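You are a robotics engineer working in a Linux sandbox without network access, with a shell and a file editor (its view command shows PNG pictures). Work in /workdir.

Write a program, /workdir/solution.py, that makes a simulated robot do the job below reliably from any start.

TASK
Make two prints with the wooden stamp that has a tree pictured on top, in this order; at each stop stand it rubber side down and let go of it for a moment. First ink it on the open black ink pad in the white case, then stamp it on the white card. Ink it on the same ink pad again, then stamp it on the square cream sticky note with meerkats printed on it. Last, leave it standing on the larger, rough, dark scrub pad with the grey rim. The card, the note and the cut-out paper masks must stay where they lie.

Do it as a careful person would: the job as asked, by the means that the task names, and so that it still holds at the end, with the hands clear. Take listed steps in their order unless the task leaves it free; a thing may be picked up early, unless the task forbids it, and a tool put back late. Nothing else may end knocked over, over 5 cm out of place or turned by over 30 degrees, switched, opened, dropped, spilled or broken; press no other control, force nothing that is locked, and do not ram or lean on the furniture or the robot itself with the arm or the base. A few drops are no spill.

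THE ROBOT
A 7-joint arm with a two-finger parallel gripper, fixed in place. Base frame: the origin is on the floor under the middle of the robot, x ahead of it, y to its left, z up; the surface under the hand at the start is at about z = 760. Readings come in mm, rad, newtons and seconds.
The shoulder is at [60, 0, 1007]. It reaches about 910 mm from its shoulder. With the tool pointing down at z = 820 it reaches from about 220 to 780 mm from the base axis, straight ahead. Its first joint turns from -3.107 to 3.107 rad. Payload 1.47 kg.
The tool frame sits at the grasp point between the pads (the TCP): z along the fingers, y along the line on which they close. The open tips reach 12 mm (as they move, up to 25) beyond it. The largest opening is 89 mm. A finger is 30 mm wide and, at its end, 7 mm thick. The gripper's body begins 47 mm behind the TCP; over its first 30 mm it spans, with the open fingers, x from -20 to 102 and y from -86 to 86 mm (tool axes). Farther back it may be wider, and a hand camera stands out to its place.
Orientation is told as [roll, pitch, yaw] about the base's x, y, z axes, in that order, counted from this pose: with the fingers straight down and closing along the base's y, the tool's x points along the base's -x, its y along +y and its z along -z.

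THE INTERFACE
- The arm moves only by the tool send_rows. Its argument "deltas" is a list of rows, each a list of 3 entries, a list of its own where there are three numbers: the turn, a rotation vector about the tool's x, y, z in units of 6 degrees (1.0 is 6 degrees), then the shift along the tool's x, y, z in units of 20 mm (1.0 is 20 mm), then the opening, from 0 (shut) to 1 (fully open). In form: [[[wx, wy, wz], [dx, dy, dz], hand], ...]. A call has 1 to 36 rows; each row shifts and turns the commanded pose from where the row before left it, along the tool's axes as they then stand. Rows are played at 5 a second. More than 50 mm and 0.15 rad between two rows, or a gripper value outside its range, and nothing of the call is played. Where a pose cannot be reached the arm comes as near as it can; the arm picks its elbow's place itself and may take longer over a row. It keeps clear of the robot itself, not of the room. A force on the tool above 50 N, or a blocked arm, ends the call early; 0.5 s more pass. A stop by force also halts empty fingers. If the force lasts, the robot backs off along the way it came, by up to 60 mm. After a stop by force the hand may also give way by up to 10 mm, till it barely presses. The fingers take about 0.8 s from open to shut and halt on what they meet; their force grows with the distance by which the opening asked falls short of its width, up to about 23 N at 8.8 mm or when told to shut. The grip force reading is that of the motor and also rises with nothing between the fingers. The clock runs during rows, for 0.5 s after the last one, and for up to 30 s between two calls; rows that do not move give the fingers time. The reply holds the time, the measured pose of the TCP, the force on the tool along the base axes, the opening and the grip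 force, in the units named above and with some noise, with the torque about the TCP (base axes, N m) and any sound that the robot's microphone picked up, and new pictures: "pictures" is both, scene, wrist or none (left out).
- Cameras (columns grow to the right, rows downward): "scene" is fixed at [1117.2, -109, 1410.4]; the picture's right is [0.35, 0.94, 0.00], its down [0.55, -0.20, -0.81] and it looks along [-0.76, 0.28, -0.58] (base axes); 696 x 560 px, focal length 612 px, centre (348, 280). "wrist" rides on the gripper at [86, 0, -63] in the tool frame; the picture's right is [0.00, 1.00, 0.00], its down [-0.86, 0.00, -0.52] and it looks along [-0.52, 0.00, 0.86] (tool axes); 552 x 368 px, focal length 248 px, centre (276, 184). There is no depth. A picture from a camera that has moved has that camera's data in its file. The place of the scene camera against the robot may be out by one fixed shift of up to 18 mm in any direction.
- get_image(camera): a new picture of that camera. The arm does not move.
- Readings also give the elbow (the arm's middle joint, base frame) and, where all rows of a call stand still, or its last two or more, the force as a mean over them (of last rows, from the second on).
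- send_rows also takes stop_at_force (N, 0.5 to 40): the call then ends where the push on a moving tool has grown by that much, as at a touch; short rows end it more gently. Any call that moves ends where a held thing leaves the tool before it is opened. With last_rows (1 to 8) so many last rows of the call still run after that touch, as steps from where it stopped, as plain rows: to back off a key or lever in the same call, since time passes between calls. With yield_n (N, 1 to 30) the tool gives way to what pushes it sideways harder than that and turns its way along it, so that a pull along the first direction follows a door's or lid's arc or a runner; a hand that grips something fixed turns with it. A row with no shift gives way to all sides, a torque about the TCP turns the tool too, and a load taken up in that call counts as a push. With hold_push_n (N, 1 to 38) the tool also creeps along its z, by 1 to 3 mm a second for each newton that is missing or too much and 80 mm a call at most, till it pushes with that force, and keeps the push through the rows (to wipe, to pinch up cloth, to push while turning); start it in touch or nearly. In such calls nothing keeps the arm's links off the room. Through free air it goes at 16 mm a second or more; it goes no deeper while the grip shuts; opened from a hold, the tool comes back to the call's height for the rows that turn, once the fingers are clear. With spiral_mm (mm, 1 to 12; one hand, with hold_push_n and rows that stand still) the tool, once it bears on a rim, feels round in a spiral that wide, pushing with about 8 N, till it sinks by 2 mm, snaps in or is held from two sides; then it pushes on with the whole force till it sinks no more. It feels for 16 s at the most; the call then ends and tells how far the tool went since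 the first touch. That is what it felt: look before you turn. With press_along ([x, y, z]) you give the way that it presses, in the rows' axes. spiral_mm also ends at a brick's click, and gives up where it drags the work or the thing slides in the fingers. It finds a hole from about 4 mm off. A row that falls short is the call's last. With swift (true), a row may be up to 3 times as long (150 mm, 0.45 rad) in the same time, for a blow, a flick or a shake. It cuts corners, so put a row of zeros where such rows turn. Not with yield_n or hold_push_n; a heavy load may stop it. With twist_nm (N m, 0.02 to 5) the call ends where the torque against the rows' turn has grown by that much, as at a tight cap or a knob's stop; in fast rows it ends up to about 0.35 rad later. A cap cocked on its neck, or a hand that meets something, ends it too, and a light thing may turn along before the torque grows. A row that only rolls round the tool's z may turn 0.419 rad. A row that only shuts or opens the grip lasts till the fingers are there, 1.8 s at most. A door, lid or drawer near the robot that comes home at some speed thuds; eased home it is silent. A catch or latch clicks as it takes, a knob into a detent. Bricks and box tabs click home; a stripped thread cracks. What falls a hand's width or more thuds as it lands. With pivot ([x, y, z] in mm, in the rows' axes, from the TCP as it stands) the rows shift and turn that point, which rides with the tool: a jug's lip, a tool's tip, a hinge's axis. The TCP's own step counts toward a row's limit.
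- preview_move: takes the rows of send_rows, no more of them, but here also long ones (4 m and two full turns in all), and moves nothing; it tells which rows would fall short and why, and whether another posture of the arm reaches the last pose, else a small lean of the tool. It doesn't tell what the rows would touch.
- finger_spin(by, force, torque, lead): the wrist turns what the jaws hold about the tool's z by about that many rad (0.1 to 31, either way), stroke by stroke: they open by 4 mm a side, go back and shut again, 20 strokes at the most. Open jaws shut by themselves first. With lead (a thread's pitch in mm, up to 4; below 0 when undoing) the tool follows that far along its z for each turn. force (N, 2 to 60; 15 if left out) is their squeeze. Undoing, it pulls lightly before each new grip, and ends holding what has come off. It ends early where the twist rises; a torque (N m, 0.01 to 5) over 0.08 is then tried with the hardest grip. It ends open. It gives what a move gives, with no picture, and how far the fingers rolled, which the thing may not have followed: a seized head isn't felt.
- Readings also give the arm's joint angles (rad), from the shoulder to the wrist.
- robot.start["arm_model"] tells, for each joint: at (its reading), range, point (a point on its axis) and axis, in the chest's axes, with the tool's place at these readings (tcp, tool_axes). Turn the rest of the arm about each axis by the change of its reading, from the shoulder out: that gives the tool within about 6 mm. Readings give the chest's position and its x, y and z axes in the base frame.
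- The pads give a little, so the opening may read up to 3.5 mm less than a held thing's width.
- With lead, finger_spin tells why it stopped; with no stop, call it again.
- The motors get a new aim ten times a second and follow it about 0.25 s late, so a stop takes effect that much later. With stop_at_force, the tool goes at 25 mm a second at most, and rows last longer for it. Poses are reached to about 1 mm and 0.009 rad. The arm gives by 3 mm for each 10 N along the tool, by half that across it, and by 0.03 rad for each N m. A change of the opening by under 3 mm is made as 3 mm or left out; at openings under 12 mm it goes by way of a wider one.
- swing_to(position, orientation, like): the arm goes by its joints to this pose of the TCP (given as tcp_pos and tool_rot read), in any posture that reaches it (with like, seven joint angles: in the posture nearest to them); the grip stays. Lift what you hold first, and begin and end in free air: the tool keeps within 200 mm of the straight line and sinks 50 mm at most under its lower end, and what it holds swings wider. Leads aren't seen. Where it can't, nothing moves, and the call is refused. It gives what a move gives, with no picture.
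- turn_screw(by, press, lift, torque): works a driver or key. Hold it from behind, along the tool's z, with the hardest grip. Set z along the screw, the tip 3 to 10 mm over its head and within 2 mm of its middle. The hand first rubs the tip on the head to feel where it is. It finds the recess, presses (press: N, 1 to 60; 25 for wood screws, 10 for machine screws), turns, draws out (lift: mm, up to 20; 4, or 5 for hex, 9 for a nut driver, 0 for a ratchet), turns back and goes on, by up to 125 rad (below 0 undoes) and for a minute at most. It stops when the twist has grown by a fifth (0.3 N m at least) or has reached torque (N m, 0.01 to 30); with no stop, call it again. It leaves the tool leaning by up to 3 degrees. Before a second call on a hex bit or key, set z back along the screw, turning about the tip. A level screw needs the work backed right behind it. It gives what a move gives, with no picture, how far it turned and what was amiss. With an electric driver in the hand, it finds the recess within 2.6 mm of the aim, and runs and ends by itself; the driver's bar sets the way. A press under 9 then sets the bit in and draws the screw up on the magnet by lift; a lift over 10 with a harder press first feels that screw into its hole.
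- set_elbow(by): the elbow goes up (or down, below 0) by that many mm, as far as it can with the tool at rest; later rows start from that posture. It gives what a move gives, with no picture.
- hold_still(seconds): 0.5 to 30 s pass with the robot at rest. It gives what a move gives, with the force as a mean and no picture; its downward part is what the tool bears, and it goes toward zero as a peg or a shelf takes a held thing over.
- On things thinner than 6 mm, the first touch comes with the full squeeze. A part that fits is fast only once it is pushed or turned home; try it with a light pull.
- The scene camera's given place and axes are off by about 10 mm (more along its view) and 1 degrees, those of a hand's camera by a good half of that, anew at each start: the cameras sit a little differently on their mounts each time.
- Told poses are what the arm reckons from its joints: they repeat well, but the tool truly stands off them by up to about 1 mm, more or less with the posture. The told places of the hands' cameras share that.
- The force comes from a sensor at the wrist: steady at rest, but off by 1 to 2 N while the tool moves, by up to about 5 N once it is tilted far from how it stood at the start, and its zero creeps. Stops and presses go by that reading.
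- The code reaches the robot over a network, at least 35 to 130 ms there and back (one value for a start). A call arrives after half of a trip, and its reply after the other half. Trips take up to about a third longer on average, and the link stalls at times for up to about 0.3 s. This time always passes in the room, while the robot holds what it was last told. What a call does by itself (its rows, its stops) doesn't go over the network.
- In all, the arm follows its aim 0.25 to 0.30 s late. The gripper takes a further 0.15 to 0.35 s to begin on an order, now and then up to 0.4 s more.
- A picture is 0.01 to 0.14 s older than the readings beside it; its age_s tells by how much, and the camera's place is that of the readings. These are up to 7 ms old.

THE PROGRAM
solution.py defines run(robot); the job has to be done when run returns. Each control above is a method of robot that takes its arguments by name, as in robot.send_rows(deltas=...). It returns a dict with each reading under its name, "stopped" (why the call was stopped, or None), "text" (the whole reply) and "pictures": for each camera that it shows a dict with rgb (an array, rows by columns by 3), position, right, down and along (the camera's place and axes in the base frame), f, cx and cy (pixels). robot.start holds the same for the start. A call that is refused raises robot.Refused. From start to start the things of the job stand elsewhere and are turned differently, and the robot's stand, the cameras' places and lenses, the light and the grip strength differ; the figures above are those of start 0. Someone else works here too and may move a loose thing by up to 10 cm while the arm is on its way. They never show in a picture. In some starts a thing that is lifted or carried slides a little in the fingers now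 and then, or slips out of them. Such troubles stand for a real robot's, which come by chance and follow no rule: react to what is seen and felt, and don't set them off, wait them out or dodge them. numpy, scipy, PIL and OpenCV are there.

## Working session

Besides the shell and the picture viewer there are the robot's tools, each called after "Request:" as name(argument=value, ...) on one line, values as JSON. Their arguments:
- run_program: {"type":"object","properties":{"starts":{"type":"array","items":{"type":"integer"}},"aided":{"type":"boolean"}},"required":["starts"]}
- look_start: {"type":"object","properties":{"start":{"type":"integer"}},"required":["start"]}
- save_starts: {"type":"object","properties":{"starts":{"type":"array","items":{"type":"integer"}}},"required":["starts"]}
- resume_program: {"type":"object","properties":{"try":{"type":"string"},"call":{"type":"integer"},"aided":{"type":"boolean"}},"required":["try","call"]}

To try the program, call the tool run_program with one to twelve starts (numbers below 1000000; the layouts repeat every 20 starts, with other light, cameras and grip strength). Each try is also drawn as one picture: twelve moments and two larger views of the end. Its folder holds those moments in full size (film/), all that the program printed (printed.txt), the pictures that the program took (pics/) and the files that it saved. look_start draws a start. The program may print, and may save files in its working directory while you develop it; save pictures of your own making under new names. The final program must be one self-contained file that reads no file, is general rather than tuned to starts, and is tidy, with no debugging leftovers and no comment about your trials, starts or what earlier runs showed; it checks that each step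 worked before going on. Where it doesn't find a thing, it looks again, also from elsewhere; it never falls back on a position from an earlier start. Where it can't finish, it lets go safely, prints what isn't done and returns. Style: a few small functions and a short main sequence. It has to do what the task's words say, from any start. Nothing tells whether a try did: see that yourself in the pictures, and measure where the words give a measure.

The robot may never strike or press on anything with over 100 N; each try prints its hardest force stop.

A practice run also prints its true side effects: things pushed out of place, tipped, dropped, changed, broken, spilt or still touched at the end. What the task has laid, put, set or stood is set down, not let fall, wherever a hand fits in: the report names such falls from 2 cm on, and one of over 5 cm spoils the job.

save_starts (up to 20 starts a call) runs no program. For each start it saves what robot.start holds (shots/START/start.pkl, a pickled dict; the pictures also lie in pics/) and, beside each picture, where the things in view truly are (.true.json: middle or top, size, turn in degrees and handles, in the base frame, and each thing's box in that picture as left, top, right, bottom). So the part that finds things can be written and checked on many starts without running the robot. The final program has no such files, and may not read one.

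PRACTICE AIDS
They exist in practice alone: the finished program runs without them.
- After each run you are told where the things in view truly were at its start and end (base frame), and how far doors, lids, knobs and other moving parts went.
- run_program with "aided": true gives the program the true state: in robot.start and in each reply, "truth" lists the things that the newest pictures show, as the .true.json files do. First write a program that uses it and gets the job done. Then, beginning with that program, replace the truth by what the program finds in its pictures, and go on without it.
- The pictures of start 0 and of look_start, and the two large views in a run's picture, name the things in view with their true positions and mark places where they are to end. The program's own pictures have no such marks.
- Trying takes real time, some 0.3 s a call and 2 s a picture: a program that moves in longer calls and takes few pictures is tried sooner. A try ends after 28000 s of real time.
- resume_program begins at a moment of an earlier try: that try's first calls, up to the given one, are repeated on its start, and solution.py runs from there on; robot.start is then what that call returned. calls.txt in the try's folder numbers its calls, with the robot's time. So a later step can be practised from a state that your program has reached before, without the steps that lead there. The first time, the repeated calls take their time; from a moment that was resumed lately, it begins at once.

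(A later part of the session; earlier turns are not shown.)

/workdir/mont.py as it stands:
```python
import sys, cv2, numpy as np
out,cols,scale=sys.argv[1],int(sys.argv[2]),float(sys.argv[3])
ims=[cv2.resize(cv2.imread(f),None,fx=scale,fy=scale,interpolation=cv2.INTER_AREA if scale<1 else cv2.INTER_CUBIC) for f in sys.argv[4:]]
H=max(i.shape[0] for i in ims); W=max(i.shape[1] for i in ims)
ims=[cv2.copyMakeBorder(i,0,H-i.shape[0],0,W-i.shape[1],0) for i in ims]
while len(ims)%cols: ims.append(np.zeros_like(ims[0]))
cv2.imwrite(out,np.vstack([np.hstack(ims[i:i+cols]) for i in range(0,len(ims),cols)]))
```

```bash
cd /workdir && cmp solution.py solution_044.py && echo same && ls runs | tail -15 && python mont.py v/end44.png 4 0.55 $(for d in runs/044_start*; do ls $d/film/*.png | tail -1; done)
```

```text
same
043_start3010
043_start3015
043_start3016
044_start4000
044_start4003
044_start4004
044_start4006
044_start4008
044_start4009
044_start4011
044_start4012
044_start4014
044_start4017
044_start4018
044_start4019
```

View /workdir/v/end44.png

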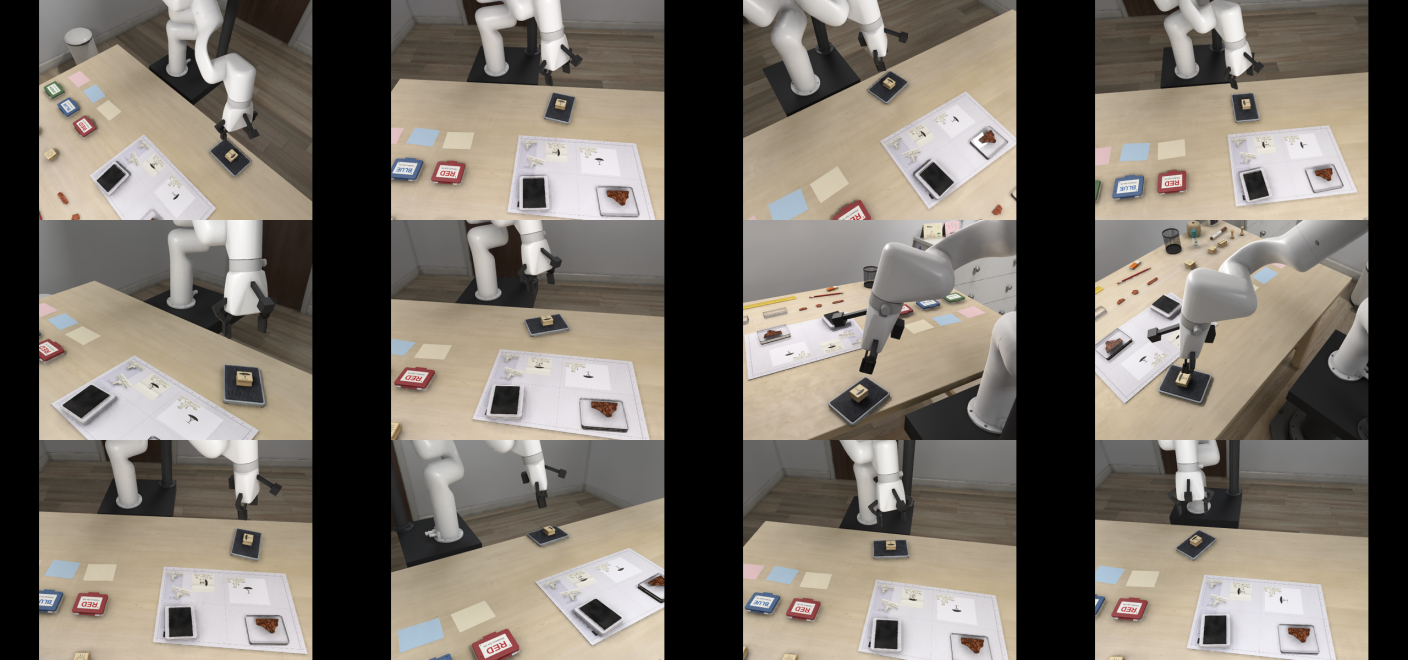

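```bash
cd /workdir && for d in runs/044_start*; do echo "== $d"; cat $d/printed.txt | tail -12; ls $d $d/film | head -30 | tr '\n' ' '; echo; done
```

```text
== runs/044_start4000
Both prints are made, and the stamp stands on the scrub pad.
runs/044_start4000: calls.txt film film.png pics printed.txt solution.py  runs/044_start4000/film: 00_0s.png 01_20s.png 02_45s.png 03_61s.png 04_78s.png 05_98s.png 06_126s.png 07_149s.png 08_187s.png 09_221s.png 10_275s.png 11_309s.png 
== runs/044_start4003
At or on the way to the ink pad: the arm stopped in row 7: the held thing left the tool; the commanded pose is now the measured one.
Both prints are made, and the stamp stands on the scrub pad.
runs/044_start4003: calls.txt film film.png pics printed.txt solution.py  runs/044_start4003/film: 00_0s.png 01_20s.png 02_43s.png 03_61s.png 04_79s.png 05_102s.png 06_125s.png 07_158s.png 08_189s.png 09_222s.png 10_277s.png 11_322s.png 
== runs/044_start4004
Both prints are made, and the stamp stands on the scrub pad.
runs/044_start4004: calls.txt film film.png pics printed.txt solution.py  runs/044_start4004/film: 00_0s.png 01_26s.png 02_44s.png 03_66s.png 04_82s.png 05_108s.png 06_128s.png 07_163s.png 08_192s.png 09_239s.png 10_282s.png 11_346s.png 
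== runs/044_start4006
Both prints are made, and the stamp stands on the scrub pad.
runs/044_start4006: calls.txt film film.png pics printed.txt solution.py  runs/044_start4006/film: 00_0s.png 01_23s.png 02_41s.png 03_65s.png 04_81s.png 05_104s.png 06_123s.png 07_146s.png 08_177s.png 09_220s.png 10_259s.png 11_294s.png 
== runs/044_start4008
Both prints are made, and the stamp stands on the scrub pad.
runs/044_start4008: calls.txt film film.png pics printed.txt solution.py  runs/044_start4008/film: 00_0s.png 01_20s.png 02_41s.png 03_57s.png 04_68s.png 05_92s.png 06_111s.png 07_138s.png 08_167s.png 09_199s.png 10_254s.png 11_287s.png 
== runs/044_start4009
Both prints are made, and the stamp stands on the scrub pad.
runs/044_start4009: calls.txt film film.png pics printed.txt solution.py  runs/044_start4009/film: 00_0s.png 01_20s.png 02_40s.png 03_64s.png 04_77s.png 05_100s.png 06_120s.png 07_143s.png 08_174s.png 09_221s.png 10_261s.png 11_298s.png 
== runs/044_start4011
Both prints are made, and the stamp stands on the scrub pad.
runs/044_start4011: calls.txt film film.png pics printed.txt solution.py  runs/044_start4011/film: 00_0s.png 01_23s.png 02_46s.png 03_64s.png 04_75s.png 05_103s.png 06_123s.png 07_155s.png 08_184s.png 09_218s.png 10_275s.png 11_316s.png 
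== runs/044_start4012
At or on the way to the scrub pad: the arm stopped in row 5: the held thing left the tool; the commanded pose is now the measured one.
Both prints are made, and the stamp stands on the scrub pad.
runs/044_start4012: calls.txt film film.png pics printed.txt solution.py  runs/044_start4012/film: 00_0s.png 01_21s.png 02_45s.png 03_63s.png 04_80s.png 05_105s.png 06_126s.png 07_160s.png 08_190s.png 09_226s.png 10_281s.png 11_313s.png 
== runs/044_start4014
At or on the way to the scrub pad: the arm stopped in row 14: the held thing left the tool; the commanded pose is now the measured one.
Both prints are made, and the stamp stands on the scrub pad.
runs/044_start4014: calls.txt film film.png pics printed.txt solution.py  runs/044_start4014/film: 00_0s.png 01_20s.png 02_40s.png 03_65s.png 04_85s.png 05_104s.png 06_123s.png 07_150s.png 08_180s.png 09_227s.png 10_268s.png 11_311s.png 
== runs/044_start4017
Both prints are made, and the stamp stands on the scrub pad.
runs/044_start4017: calls.txt film film.png pics printed.txt solution.py  runs/044_start4017/film: 00_0s.png 01_23s.png 02_47s.png 03_64s.png 04_81s.png 05_100s.png 06_126s.png 07_151s.png 08_179s.png 09_212s.png 10_270s.png 11_312s.png 
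== runs/044_start4018
Both prints are made, and the stamp stands on the scrub pad.
runs/044_start4018: calls.txt film film.png pics printed.txt solution.py  runs/044_start4018/film: 00_0s.png 01_21s.png 02_47s.png 03_64s.png 04_82s.png 05_99s.png 06_127s.png 07_152s.png 08_184s.png 09_217s.png 10_275s.png 11_313s.png 
== runs/044_start4019
Both prints are made, and the stamp stands on the scrub pad.
runs/044_start4019: calls.txt film film.png pics printed.txt solution.py  runs/044_start4019/film: 00_0s.png 01_19s.png 02_44s.png 03_62s.png 04_79s.png 05_104s.png 06_123s.png 07_156s.png 08_184s.png 09_216s.png 10_268s.png 11_298s.png 
```

```bash
cd /workdir && cat mont.py; for s in 4003 4011 4012 4014; do ls runs/044_start$s/pics | grep png | tail -8 | tr '\n' ' '; echo; done; python -c "
from PIL import Image
print(Image.open('runs/044_start4012/film.png').size, Image.open('runs/044_start4012/film/11_313s.png').size)"
```

```text
import sys, cv2, numpy as np
out,cols,scale=sys.argv[1],int(sys.argv[2]),float(sys.argv[3])
ims=[cv2.resize(cv2.imread(f),None,fx=scale,fy=scale,interpolation=cv2.INTER_AREA if scale<1 else cv2.INTER_CUBIC) for f in sys.argv[4:]]
H=max(i.shape[0] for i in ims); W=max(i.shape[1] for i in ims)
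ims=[cv2.copyMakeBorder(i,0,H-i.shape[0],0,W-i.shape[1],0) for i in ims]
while len(ims)%cols: ims.append(np.zeros_like(ims[0]))
cv2.imwrite(out,np.vstack([np.hstack(ims[i:i+cols]) for i in range(0,len(ims),cols)]))
273_wrist.png 275_wrist.png 277_wrist.png 279_wrist.png 281_wrist.png 283_wrist.png 285_wrist.png 287_wrist.png 
236_wrist.png 239_wrist.png 245_wrist.png 247_wrist.png 249_wrist.png 252_wrist.png 254_wrist.png 256_wrist.png 
255_wrist.png 257_wrist.png 264_wrist.png 266_wrist.png 268_wrist.png 270_wrist.png 272_wrist.png 275_wrist.png 
248_wrist.png 250_wrist.png 257_wrist.png 259_wrist.png 261_wrist.png 263_wrist.png 265_wrist.png 267_wrist.png 
(1280, 1000) (640, 400)
```

View /workdir/runs/044_start4012/film.png

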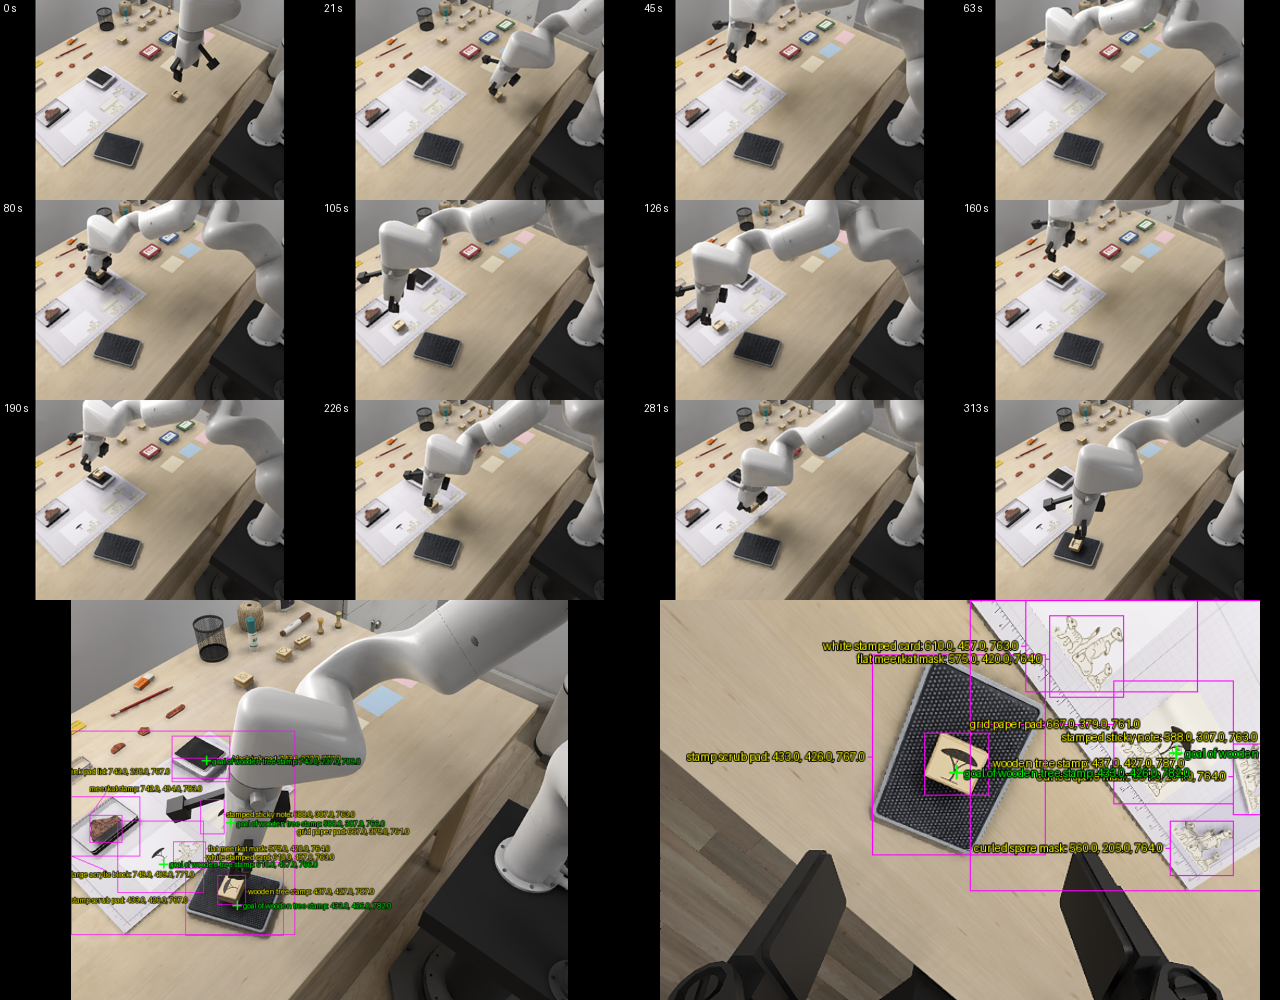

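```bash
cd /workdir && python - <<'E'
import glob, cv2, numpy as np
ims=[]
for d in sorted(glob.glob('runs/044_start*')):
    f=sorted(glob.glob(d+'/film/*.png'))[-1]
    im=cv2.imread(f)
    ims.append((d[-4:],im))
# crop boxes around the mat (in 640x400 frames)
box={'4000':(150,230,460,400),'4003':(200,230,520,400),'4004':(240,150,570,380),'4006':(300,215,570,390),'4008':(90,230,470,400),'4009':(210,225,560,400),'4011':(70,150,330,310),'4012':(70,120,300,340),'4014':(270,215,570,400),'4017':(290,180,570,360),'4018':(260,240,570,400),'4019':(240,235,560,400)}
out=[]
for n,im in ims:
    l,t,r,b=box[n]; c=im[t:b,l:r]
    s=min(520/c.shape[1],330/c.shape[0]); c=cv2.resize(c,None,fx=s,fy=s,interpolation=cv2.INTER_CUBIC)
    c=cv2.copyMakeBorder(c,0,332-c.shape[0],0,522-c.shape[1],0)
    cv2.putText(c,n,(5,20),0,0.7,(0,0,255),2); out.append(c)
cv2.imwrite('v/end44z.png',np.vstack([np.hstack(out[i:i+3]) for i in range(0,12,3)]))
E
for s in 4003 4012 4014; do echo "== $s"; grep -n -i -E "left the tool|thud" runs/044_start$s/calls.txt | head; done; head -5 runs/044_start4014/calls.txt
```

```text
== 4003
== 4012
== 4014
1 8.4 s swing_to
2 8.4 s get_image
3 11.6 s send_rows
4 11.7 s get_image
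5 14.6 s send_rows
```

View /workdir/v/end44z.png

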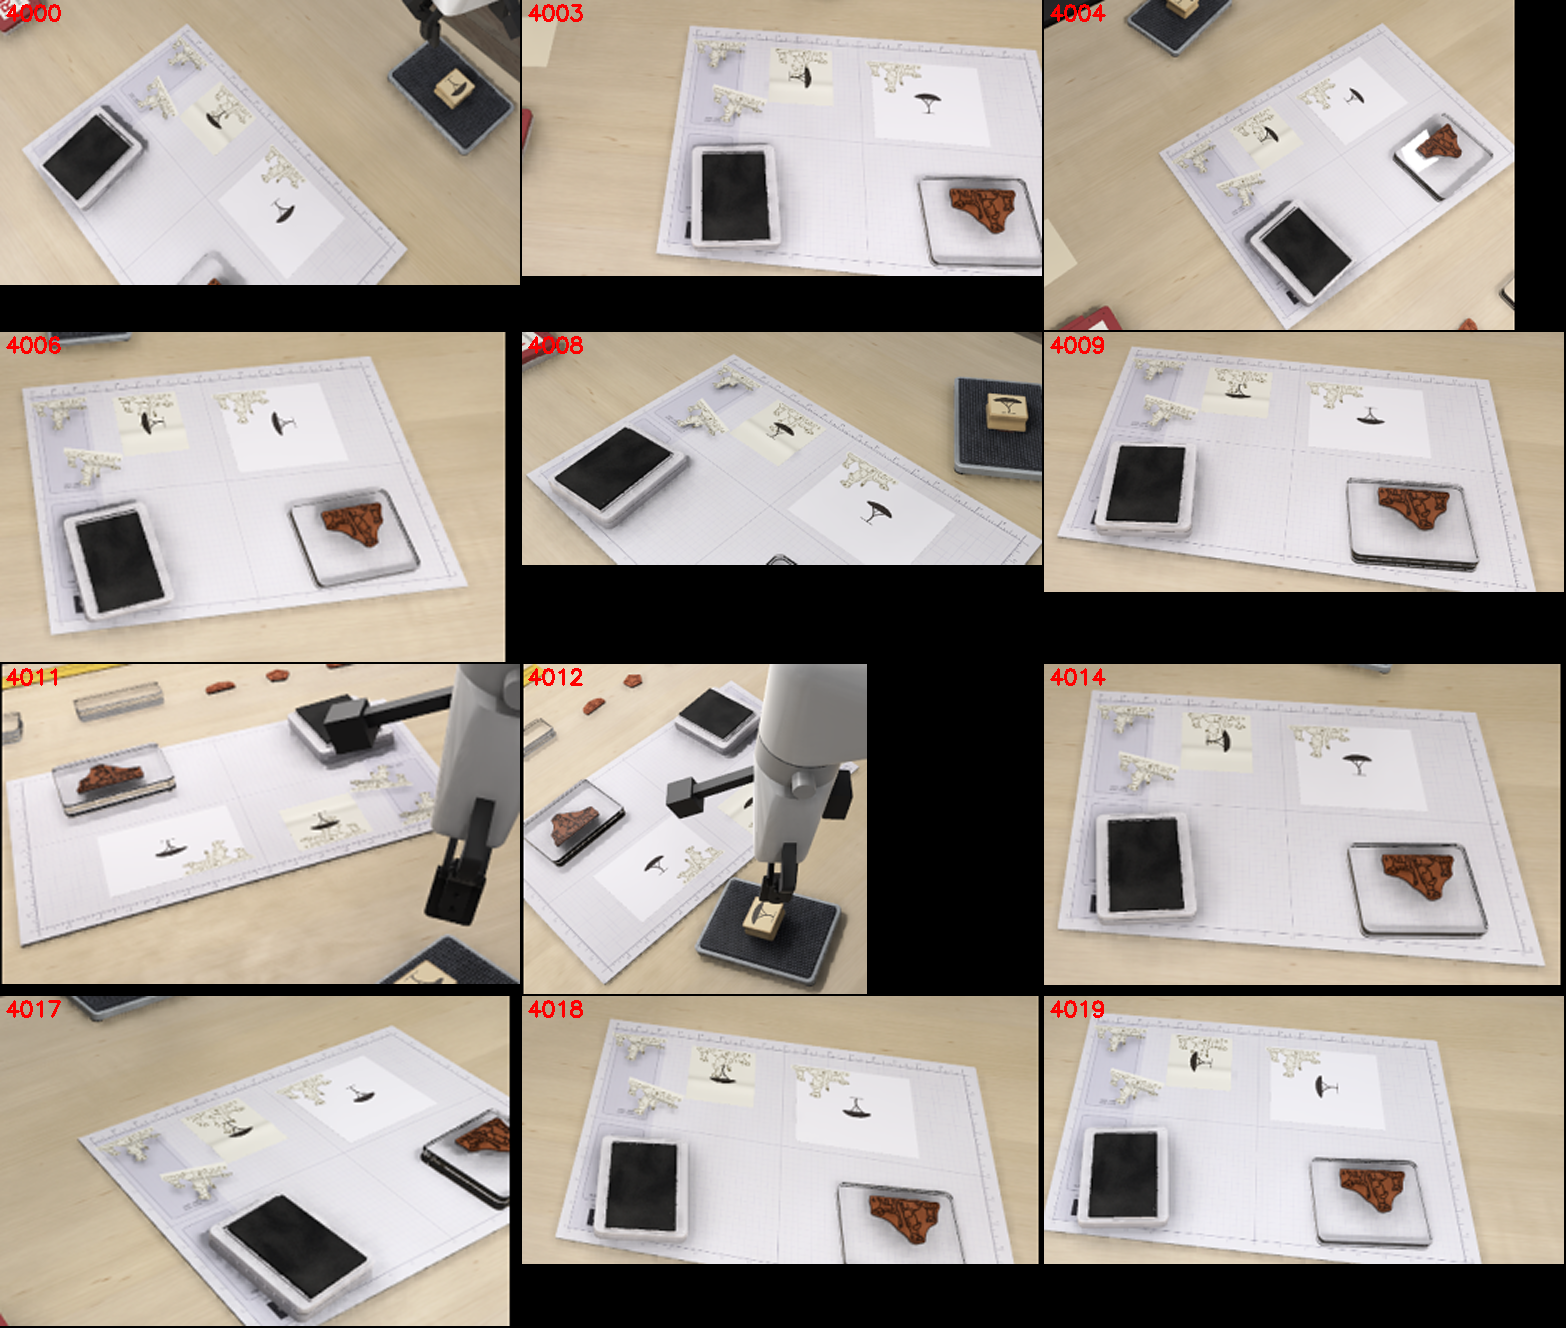

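```bash
cd /workdir && python -m py_compile solution.py && grep -n -E "open\(|imwrite|imread|truth|pickle|import |sleep|DEBUG|start[0-9]" solution.py; sed -n 1,30p solution.py; echo ...; sed -n '/^class /,$p' solution.py | tail -470
```

```text
5:from collections import namedtuple
6:from itertools import product
8:import cv2
9:import numpy as np
10:from scipy.optimize import least_squares
11:from scipy.spatial.transform import Rotation
"""Ink the tree stamp, print it on the white card and on the sticky note, and park it on the scrub pad.

Lengths are in mm and angles in rad, in the base frame unless said otherwise.
"""
from collections import namedtuple
from itertools import product

import cv2
import numpy as np
from scipy.optimize import least_squares
from scipy.spatial.transform import Rotation

TABLE = 760.0
SHOULDER = np.array([60.0, 0.0, 0.0])
UP = np.array([0.0, 0.0, 1.0])
FINGERS_DOWN = np.diag([-1.0, 1.0, -1.0])
FULL_OPENING = 88.8
CLEAR_OPENING = 58.0
HOLD_OPENING = 25.0  # Gives the full grip, yet the fingers move little if the stamp slips out.
FINGER_EDGE = np.array([-15.0, 0.0, 25.0])
LEAN = np.radians(15)
GRIP_LEANS = np.radians([15, 24, 32, 0])
ROLL_LEANS = np.radians([-20, 55])
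STAMP_HEIGHT = 25.0
CARRY_HEIGHT = TABLE + 42
ROLL_HEIGHT = TABLE + 68
PRESS_FORCE = 6.5
TRIES = 5

# The layers of a view: log brightness, two log colour ratios, and whether a pixel shows the room.
...
        self.play(self.rows([pose], 5) + self.still(3), pose)
        return self.reply["ft_force"][2]

    def rise(self, z):
        if self.aim.point[2] < z - 1:
            self.move(at_height(self.aim, z), step=15)

    def draw_up(self, height):
        """Go up by this much, or as far as the arm gets."""
        pose = moved(self.aim, height * UP)
        self.play(self.rows([pose], 15), pose)

    def grip(self, opening):
        if opening != self.opening:
            self.opening = opening
            self.play(self.still(3), self.aim)

    def swing(self, pose):
        """Go to a pose by the joints, into the plain posture with the elbow up; False if that failed."""
        angles = Rotation.from_matrix(tool_axes(pose) @ FINGERS_DOWN).as_euler("xyz")
        try:
            self.reply = self.robot.swing_to(position=pose.point.tolist(), orientation=angles.tolist(),
                                             like=[float(polar(pose.point)[1]), 0, 0, 2, 0, 1, 0])
        except self.robot.Refused:
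            return False
        self.aim = self.pose() if self.reply["stopped"] else pose
        return not self.reply["stopped"]

    def raise_elbow(self):
        """Bring the elbow back up if it has wandered to one side."""
        side = np.cross(UP, ahead(polar(self.aim.point)[1]))
        if abs((self.reply["elbow"] - SHOULDER) @ side) > 80:
            self.reply = self.robot.set_elbow(by=150)

    def picture(self, camera):
        return self.robot.get_image(camera=camera)["pictures"][camera]

    def view(self):
        """What the hand camera sees past the fingers."""
        view, (tcp, tool) = View(self.picture("wrist"), self.shift), self.frame()
        half = self.reply["gripper_width"] / 2
        tip = 15 + 13 * np.sqrt(max(0, 1 - half / 44.4))
        profile = ((-1, tip), (11, tip), (-1, -35), (32, -35))
        finger = np.array([(x, half + y, z) for x in (-18, 19) for y, z in profile])
        for side in (1, -1):
            view.hide(tcp + (finger * [1, side, 1]) @ tool.T)
        return view


# ---------------------------------------------------------------- finding things

def hide_stamp(view, stamp):
    box = np.array([(x, y, z) for x in (-23, 23) for y in (-21, 21) for z in (-27, 1)])
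    view.hide(stamp.point + box @ turned(stamp.yaw).T)


def see_stamp(view, near, radius):
    """The upright tree stamp on a close picture, or None; it may stand on the table or on a pad."""
    for top in (near[2], STAMP.top, STAMP.top + 13, STAMP.top + 26):
        rough = detect(view, STAMP, np.array([*near[:2], top]), radius)
        stamp = fit_stamp(view, rough) if rough.score > 0.5 else rough
        if stamp.score > 0.88 and STAMP.top - 14 < stamp.point[2] < STAMP.top + 40:
            return at_height(stamp, max(stamp.point[2], STAMP.top))
    return None


def see_face(view, thing, near, radius, least_seen=0.8):
    """A pad or a paper on a close picture, or None."""
    spot = detect(view, thing, near, radius, least_seen)
    return spot if spot.score > 0.64 else None


def outward_pose(reach, bearing, z):
    bearing = np.clip(bearing, -2.3, 2.3)
    return Pose(SHOULDER + reach * ahead(bearing) + z * UP, bearing, LEAN)


def viewpoint(point, height=150):
    reach, bearing = polar(point)
    return outward_pose(np.clip(reach - 30, 290, 735), bearing, point[2] + height)


class Finder:
    """Finds things, and remembers where each was last seen."""

    def __init__(self, hand):
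        self.hand, self.last, self.released = hand, {}, None
        scene = View(hand.robot.start["pictures"]["scene"])
        for thing in (STAMP, INK, CARD, NOTE, SCRUB):
            self.last.update({thing: point for point in self.spotted(scene, thing, SHOULDER, 850, 0.6)})

    @staticmethod
    def spotted(view, thing, centre, radius, least_score):
        spot = detect(view, thing, np.array([*centre[:2], thing.top]), radius)
        return [spot.point] if spot.score > least_score else []

    def note_release(self):
        """The stamp has left the hand here, on purpose or not."""
        self.last[STAMP] = self.released = np.array([*self.hand.aim.point[:2], STAMP.top])

    def tipped(self, view):
        """The stamp if it lies tipped. Without its tree it looks like others, so only near where it left the hand."""
        stamp = None if self.released is None else see_tipped(view, self.released, 170)
        if stamp and not any(gap(stamp.point, self.last[pad]) < 90 for pad in PADS if pad in self.last):
            return at_height(stamp, TABLE + 1 + half_height(stamp.rest))
        return stamp

    def middle(self):
        """The bearing of the things seen so far, or else of the hand."""
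        return polar(np.mean(list(self.last.values()) or [self.hand.aim.point], axis=0))[1]

    def look_from(self, pose, thing):
        """A view from this pose. White on white needs a picture without glare, and the exposure varies."""
        hand = self.hand
        hand.grip(FULL_OPENING)
        hand.rise(min(pose.point[2], TABLE + 110))
        hand.play(hand.rows([pose], 35) + hand.still(3), pose)
        hand.raise_elbow()
        views = [hand.view()]
        while thing in PAPERS and views[-1].glare > 0.06 and len(views) < 10:
            hand.play(hand.still(1), hand.aim)
            views.append(hand.view())
        return min(views, key=lambda view: view.glare)

    def guesses(self, thing):
        """Places worth a close look: the last one, what the fixed camera sees, what a sweep of the table shows."""
        if thing in self.last:
            yield self.last[thing]
        yield from self.spotted(View(self.hand.picture("scene")), thing, SHOULDER, 850, 0.6)
        for bearing in self.middle() + np.array([0, 0.7, -0.7, 1.4, -1.4]):
            for reach in (680, 450):
                view = self.look_from(outward_pose(reach, bearing, TABLE + 240), thing)
                if thing is STAMP and (tipped := self.tipped(view)):
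                    yield tipped.point
                yield from self.spotted(view, thing, self.hand.aim.point, 350, 0.5)

    def find(self, thing, stamp=None):
        """Where the thing is now, from a close look straight at it; `stamp` may hide a part of it."""
        for point in self.guesses(thing):
            for height in (150, 150, 110, 85) if thing in PAPERS else (150, 150, 110):
                view = self.look_from(viewpoint(point, height), thing)
                if stamp:
                    hide_stamp(view, stamp)
                if thing is STAMP:
                    spot = see_stamp(view, point, 130) or self.tipped(view)
                else:
                    spot = see_face(view, thing, point, 130)
                if spot and gap(spot.point, point) < 45:
                    self.last[thing] = spot.point
                    return spot
                point = spot.point if spot else point
        raise Setback(f"the {thing.name} is not to be seen")


# ---------------------------------------------------------------- handling the stamp

def grip_pose(foot, heading, lean):
    """The hand round a stamp that stands at `foot`, with the lowest corner of the fingers 7 mm up."""
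    height = 7 + 23 * np.cos(lean) + 15 * np.sin(lean)
    return Pose(foot + height * UP - (height - 18) * np.tan(lean) * ahead(heading), heading, lean)


def foot_of(stamp):
    return stamp.point - STAMP_HEIGHT * UP


def square_headings(spot):
    """The headings along the spot's edges that the wrist can take, the most outward one first."""
    twist = lambda heading: abs(wrapped(heading - polar(spot.point)[1]))
    return sorted((h for h in spot.yaw + np.arange(4) * np.pi / 2 if twist(h) < 2.8), key=twist)


def carry_pose(point, heading, lean):
    return grip_pose(np.array([*point[:2], CARRY_HEIGHT]), heading, lean)


def leeway(pose):
    """Poses a little nearer, farther and lower, so that the arm never works at the limit of its reach."""
    return [moved(pose, out * ahead(polar(pose.point)[1]) - 4 * UP) for out in (-18, 8)]


def place_heading(hand, goal, lean, *before):
    """A heading with which the arm can set the stamp on the goal, if possible square to it; or None."""
    best, *others = square_headings(goal)
    for heading in (best, polar(goal.point)[1], *others):
        over, down = carry_pose(goal.point, heading, lean), grip_pose(goal.point, heading, lean)
        if hand.can_reach(*before, moved(over, -55 * ahead(heading)), over, *leeway(down)):
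            return heading
    return None


def plan_grip(hand, stamp, goal):
    """A grip on the stamp that has not failed before, and with which the arm also reaches the goal."""
    for lean, heading in product(GRIP_LEANS, square_headings(stamp)):
        grip = grip_pose(foot_of(stamp), heading, lean)
        way = (moved(grip, 40 * UP), *leeway(grip), moved(grip, 20 * UP))
        if not hand.has_failed(grip) and hand.can_reach(*way) and place_heading(hand, goal, lean, *way) is not None:
            return grip
    raise Setback("the arm cannot reach both the stamp and its goal")


def hover(hand, stamp, heading, lean):
    """Bring the open hand just above the stamp, and return the stamp's place as seen from there."""
    hand.grip(CLEAR_OPENING)
    hand.move(moved(grip_pose(foot_of(stamp), heading, lean), 38 * UP))
    seen = see_stamp(hand.view(), stamp.point, 30)
    if seen is None or gap(seen.point, stamp.point) > 12:
        raise Setback("the stamp is no longer under the hand")
    return seen


def pick_up(hand, stamp, grip):
    """Take the stamp and lift it. Returns its top in the tool frame, and its turn against the heading."""
    stamp = hover(hand, stamp, grip.heading, grip.lean)
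    grip = grip_pose(foot_of(stamp), grip.heading + wrapped(4 * (stamp.yaw - grip.heading)) / 4, grip.lean)
    hand.move(moved(grip, 26 * UP))
    if hand.feel(grip, 8):
        hand.failed_grips.append(grip)
        raise Setback("the fingers did not get down beside the stamp")
    hand.grip(HOLD_OPENING)
    if not 32 < hand.reply["gripper_width"] < 44:
        hand.grip(CLEAR_OPENING)
        raise Setback("the fingers did not close on the stamp's sides")
    hand.rise(carry_pose(stamp.point, grip.heading, grip.lean).point[2])
    return (stamp.point - grip.point) @ tool_axes(grip), stamp.yaw - grip.heading


def stamp_in_hand(hand, view, held):
    """Where the held stamp is; it may have slid down since it was taken."""
    if not hand.holding():
        raise Setback("the stamp slipped out of the fingers")
    tcp, tool = hand.frame()
    expected = Spot(tcp + tool @ held[0], hand.aim.heading + held[1], 1.0)
    for slide in (0, 6, 12):
        seen = fit_stamp(view, moved(expected, -slide * UP))
        if seen.score > 0.8 and np.linalg.norm(seen.point - expected.point) < 22:
            return seen
    return expected


def look_again(hand, pad, goal, over, held):
    """Look at the pad from close by, past the held stamp. Returns `goal` if it is still there, else its new place."""
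    for back in (55, 0):
        hand.move(moved(over, -back * ahead(over.heading)), step=25)
        view = hand.view()
        hide_stamp(view, stamp_in_hand(hand, view, held))
        seen = goal if see_face(view, pad, goal.point, 6, 0.35) else see_face(view, pad, goal.point, 110, 0.35)
        if seen:
            return seen
    raise Setback(f"the {pad.name} is no longer where it was")


def carry(hand, thing, goal, held):
    """Bring the stamp over the thing, and return the thing's place."""
    for _ in range(4):
        heading = place_heading(hand, goal, hand.aim.lean)
        if heading is None:
            break
        over = carry_pose(goal.point, heading, hand.aim.lean)
        seen = look_again(hand, thing, goal, over, held) if thing in PADS else goal
        if seen is goal:
            hand.move(over, step=25)
            return goal
        goal = seen
    raise Setback(f"the {thing.name} could not be reached")


def way_down(hand, point, held):
    """From the foot of the held stamp to the point, as seen now."""
    return point - foot_of(stamp_in_hand(hand, hand.view(), held))


def set_down(hand, point, held, on_pad):
    """Lower the stamp onto the point and let go. It must not bear on paper while held, as that drags the paper."""
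    way = way_down(hand, point, held)
    if way[2] < -32:
        hand.feel(moved(hand.aim, way + 22 * UP), 5)
        way = way_down(hand, point, held)
    for _ in range(3):
        hand.ease_down(moved(hand.aim, way + (-12 if on_pad else 1) * UP))
        way = way_down(hand, point, held)
        if way[2] > -6:
            break
    hand.grip(CLEAR_OPENING)
    hand.rise(hand.aim.point[2] + 34)


def transfer(hand, finder, stamp, thing, goal):
    """Carry the stamp onto the thing; if that proves impossible on the way, put it back."""
    grip = plan_grip(hand, stamp, goal)
    try:
        held = pick_up(hand, stamp, grip)
        try:
            point, on_pad = carry(hand, thing, goal, held).point, thing in PADS
        except Setback:
            if not hand.holding():
                raise
            point, on_pad = foot_of(stamp), False
            hand.move(carry_pose(point, grip.heading, grip.lean), step=25)
        set_down(hand, point, held, on_pad)
    finally:
        finder.note_release()


def centred_pose(middle, heading, lean):
    """The hand with the stamp's middle between its fingertips."""
    pose = Pose(middle, heading, lean)
    return moved(pose, -21 * tool_axes(pose)[:, 2])


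def plan_roll(hand, stamp, scrub, goal):
    """Poses to take a tipped stamp, lift it, bring it over a pad and lower it, turned nearer to upright.

    The last turn ends on the goal, the others on the scrub pad. Where no turn is in reach, it is only moved there.
    """
    leans = ROLL_LEANS[0], min(ROLL_LEANS[0] + np.arccos(stamp.rest[2, 2]), ROLL_LEANS[1])
    if stamp.rest is UPSIDE_DOWN:
        ways = [(heading, *leans, scrub) for heading in square_headings(stamp)]
    else:
        ways = [(stamp.yaw, *leans, pad) for pad in (goal, scrub)]
    ways += [(heading, lean, lean, scrub) for lean, heading in product(GRIP_LEANS, square_headings(stamp))]
    for (heading, lean, new_lean, pad), twist in product(ways, (1.2, -1.2, 0.6, -0.6)):
        take, lift = (centred_pose(at_height(stamp, z).point, heading, lean) for z in (stamp.point[2], ROLL_HEIGHT))
        over, lower = (centred_pose(at_height(pad, z).point, polar(pad.point)[1] + twist, new_lean)
                       for z in (ROLL_HEIGHT, pad.point[2] + 8))
        if not hand.has_failed(take) and hand.can_reach(lift, *leeway(take), lift, over, *leeway(lower)):
            return take, lift, over, lower
    raise Setback("the tipped stamp is out of reach")


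def roll(hand, finder, stamp, goal):
    """Turn a tipped stamp toward upright, by a quarter turn at most."""
    take, lift, over, lower = plan_roll(hand, stamp, finder.find(SCRUB, stamp), goal)
    hand.grip(CLEAR_OPENING + 6)
    hand.move(moved(lift, 15 * UP))
    if hand.feel(take, 5):
        hand.move(moved(hand.aim, 4 * UP))
    hand.grip(0)
    if not hand.holding():
        hand.failed_grips.append(take)
        raise Setback("the fingers missed the tipped stamp")
    try:
        hand.move(lift, step=15)
        hand.move(over, step=25)
        hand.feel(lower, 2)
        hand.grip(CLEAR_OPENING)
    finally:
        finder.note_release()


def touch_pose(stamp, heading, lean):
    """The hand with the lowest edge of its shut fingers on the middle of the stamp's top."""
    pose = Pose(stamp.point, heading, lean)
    return moved(pose, -tool_axes(pose) @ FINGER_EDGE)


def press(hand, stamp):
    """Press the standing stamp down with the shut fingers, until the force is felt."""
    heading = polar(stamp.point)[1]
    lean = next((lean for lean in GRIP_LEANS if hand.can_reach(*leeway(touch_pose(stamp, heading, lean)))), LEAN)
    touch = touch_pose(hover(hand, stamp, heading, lean), heading, lean)
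    hand.grip(0)
    hand.move(moved(touch, 8 * UP))
    unloaded = hand.push(0)
    pressed = hand.feel(moved(touch, -8 * UP), 2) and any(hand.push(1.5) - unloaded > PRESS_FORCE for _ in range(6))
    hand.rise(touch.point[2] + 20)
    if not pressed:
        raise Setback("the fingers did not bear on the stamp")


def let_go(hand):
    """Set down whatever is held and draw the hand up. The fingers open only once they bear on nothing."""
    if hand.holding():
        hand.feel(at_height(hand.aim, TABLE + 20), 2)
    hand.draw_up(2 if hand.holding() else 12)
    hand.grip(max(hand.opening, CLEAR_OPENING))
    hand.draw_up(max(TABLE + 110 - hand.aim.point[2], 0))


# ---------------------------------------------------------------- the job

def get_ready(hand, finder):
    """Turn the hand camera outward over the table and calibrate it."""
    bearings = (finder.middle(), polar(hand.aim.point)[1])
    for bearing, reach in product(bearings, (580, 480)):
        if hand.swing(outward_pose(reach, bearing, TABLE + 200)):
            break
    hand.shift = camera_shift([hand.picture("wrist"), hand.robot.start["pictures"]["wrist"]], *hand.frame())


def recover(hand, thing, trouble):
    print(f"At or on the way to the {thing.name}: {trouble}.")
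    let_go(hand)


def stands_on(stamp, goal, slack):
    offset = foot_of(stamp) - goal.point
    return stamp.rest is UPRIGHT and np.linalg.norm(offset[:2]) < slack and abs(offset[2]) < 10


def bring_to_pad(hand, finder, pad):
    """Look, and move the stamp, until it is seen standing free in the middle of the pad. Returns it."""
    for _ in range(2 * TRIES):
        try:
            stamp = finder.find(STAMP)
            goal = finder.find(pad, stamp)
            if stands_on(stamp, goal, 12):
                return stamp
            if stamp.rest is UPRIGHT:
                transfer(hand, finder, stamp, pad, goal)
            else:
                roll(hand, finder, stamp, goal)
        except Setback as trouble:
            recover(hand, pad, trouble)
    raise Stuck(f"the stamp could not be stood on the {pad.name}")


def bring_to_paper(hand, finder, paper):
    """Move the stamp once, since a fall spends its ink. Returns it if it is seen standing wholly on the paper."""
    stamp = finder.find(STAMP)
    goal = finder.find(paper, stamp)
    try:
        if stamp.rest is UPRIGHT:
            transfer(hand, finder, stamp, paper, goal)
    except Setback as trouble:
        recover(hand, paper, trouble)
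    stamp = finder.find(STAMP)
    if not stands_on(stamp, goal, min(paper.size) / 2 - 25):
        raise Setback("the stamp does not stand on the paper")
    return stamp


def print_shows(hand, finder, paper):
    """Whether the paper bears a solid dark patch, the tree's crown; thin lines do not count."""
    spot = finder.find(paper)
    view = finder.look_from(hand.aim, paper)
    patch = view.face_on(view.layers, spot.point, turned(spot.yaw), min(paper.size) // 2 - 6, 1.0)
    light = np.where(patch[..., SEEN] > 0.98, patch[..., LIGHT], 0)
    return np.median(light) - cv2.dilate(light, np.ones((5, 5))).min() > 0.2


def make_print(hand, finder, paper, next_pad):
    """Ink the stamp, press it on the paper, move it on and look at the print. After a mishap it is inked anew."""
    for _ in range(TRIES):
        try:
            press(hand, bring_to_pad(hand, finder, INK))
            press(hand, bring_to_paper(hand, finder, paper))
            bring_to_pad(hand, finder, next_pad)
            if print_shows(hand, finder, paper):
                return
            raise Setback("no print shows")
        except Setback as trouble:
            recover(hand, paper, trouble)
    raise Stuck(f"no print could be made on the {paper.name}")


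def run(robot):
    hand = Hand(robot)
    finder = Finder(hand)
    todo = ["the print on the card", "the print on the note", "the stamp's place on the scrub pad"]
    try:
        get_ready(hand, finder)
        for paper, next_pad in ((CARD, INK), (NOTE, SCRUB)):
            make_print(hand, finder, paper, next_pad)
            todo.pop(0)
        bring_to_pad(hand, finder, SCRUB)
        print("Both prints are made, and the stamp stands on the scrub pad.")
    except (Setback, Stuck, robot.Refused) as trouble:
        let_go(hand)
        print(f"Stopped: {trouble}. Not done or not confirmed: {', '.join(todo)}.")
```

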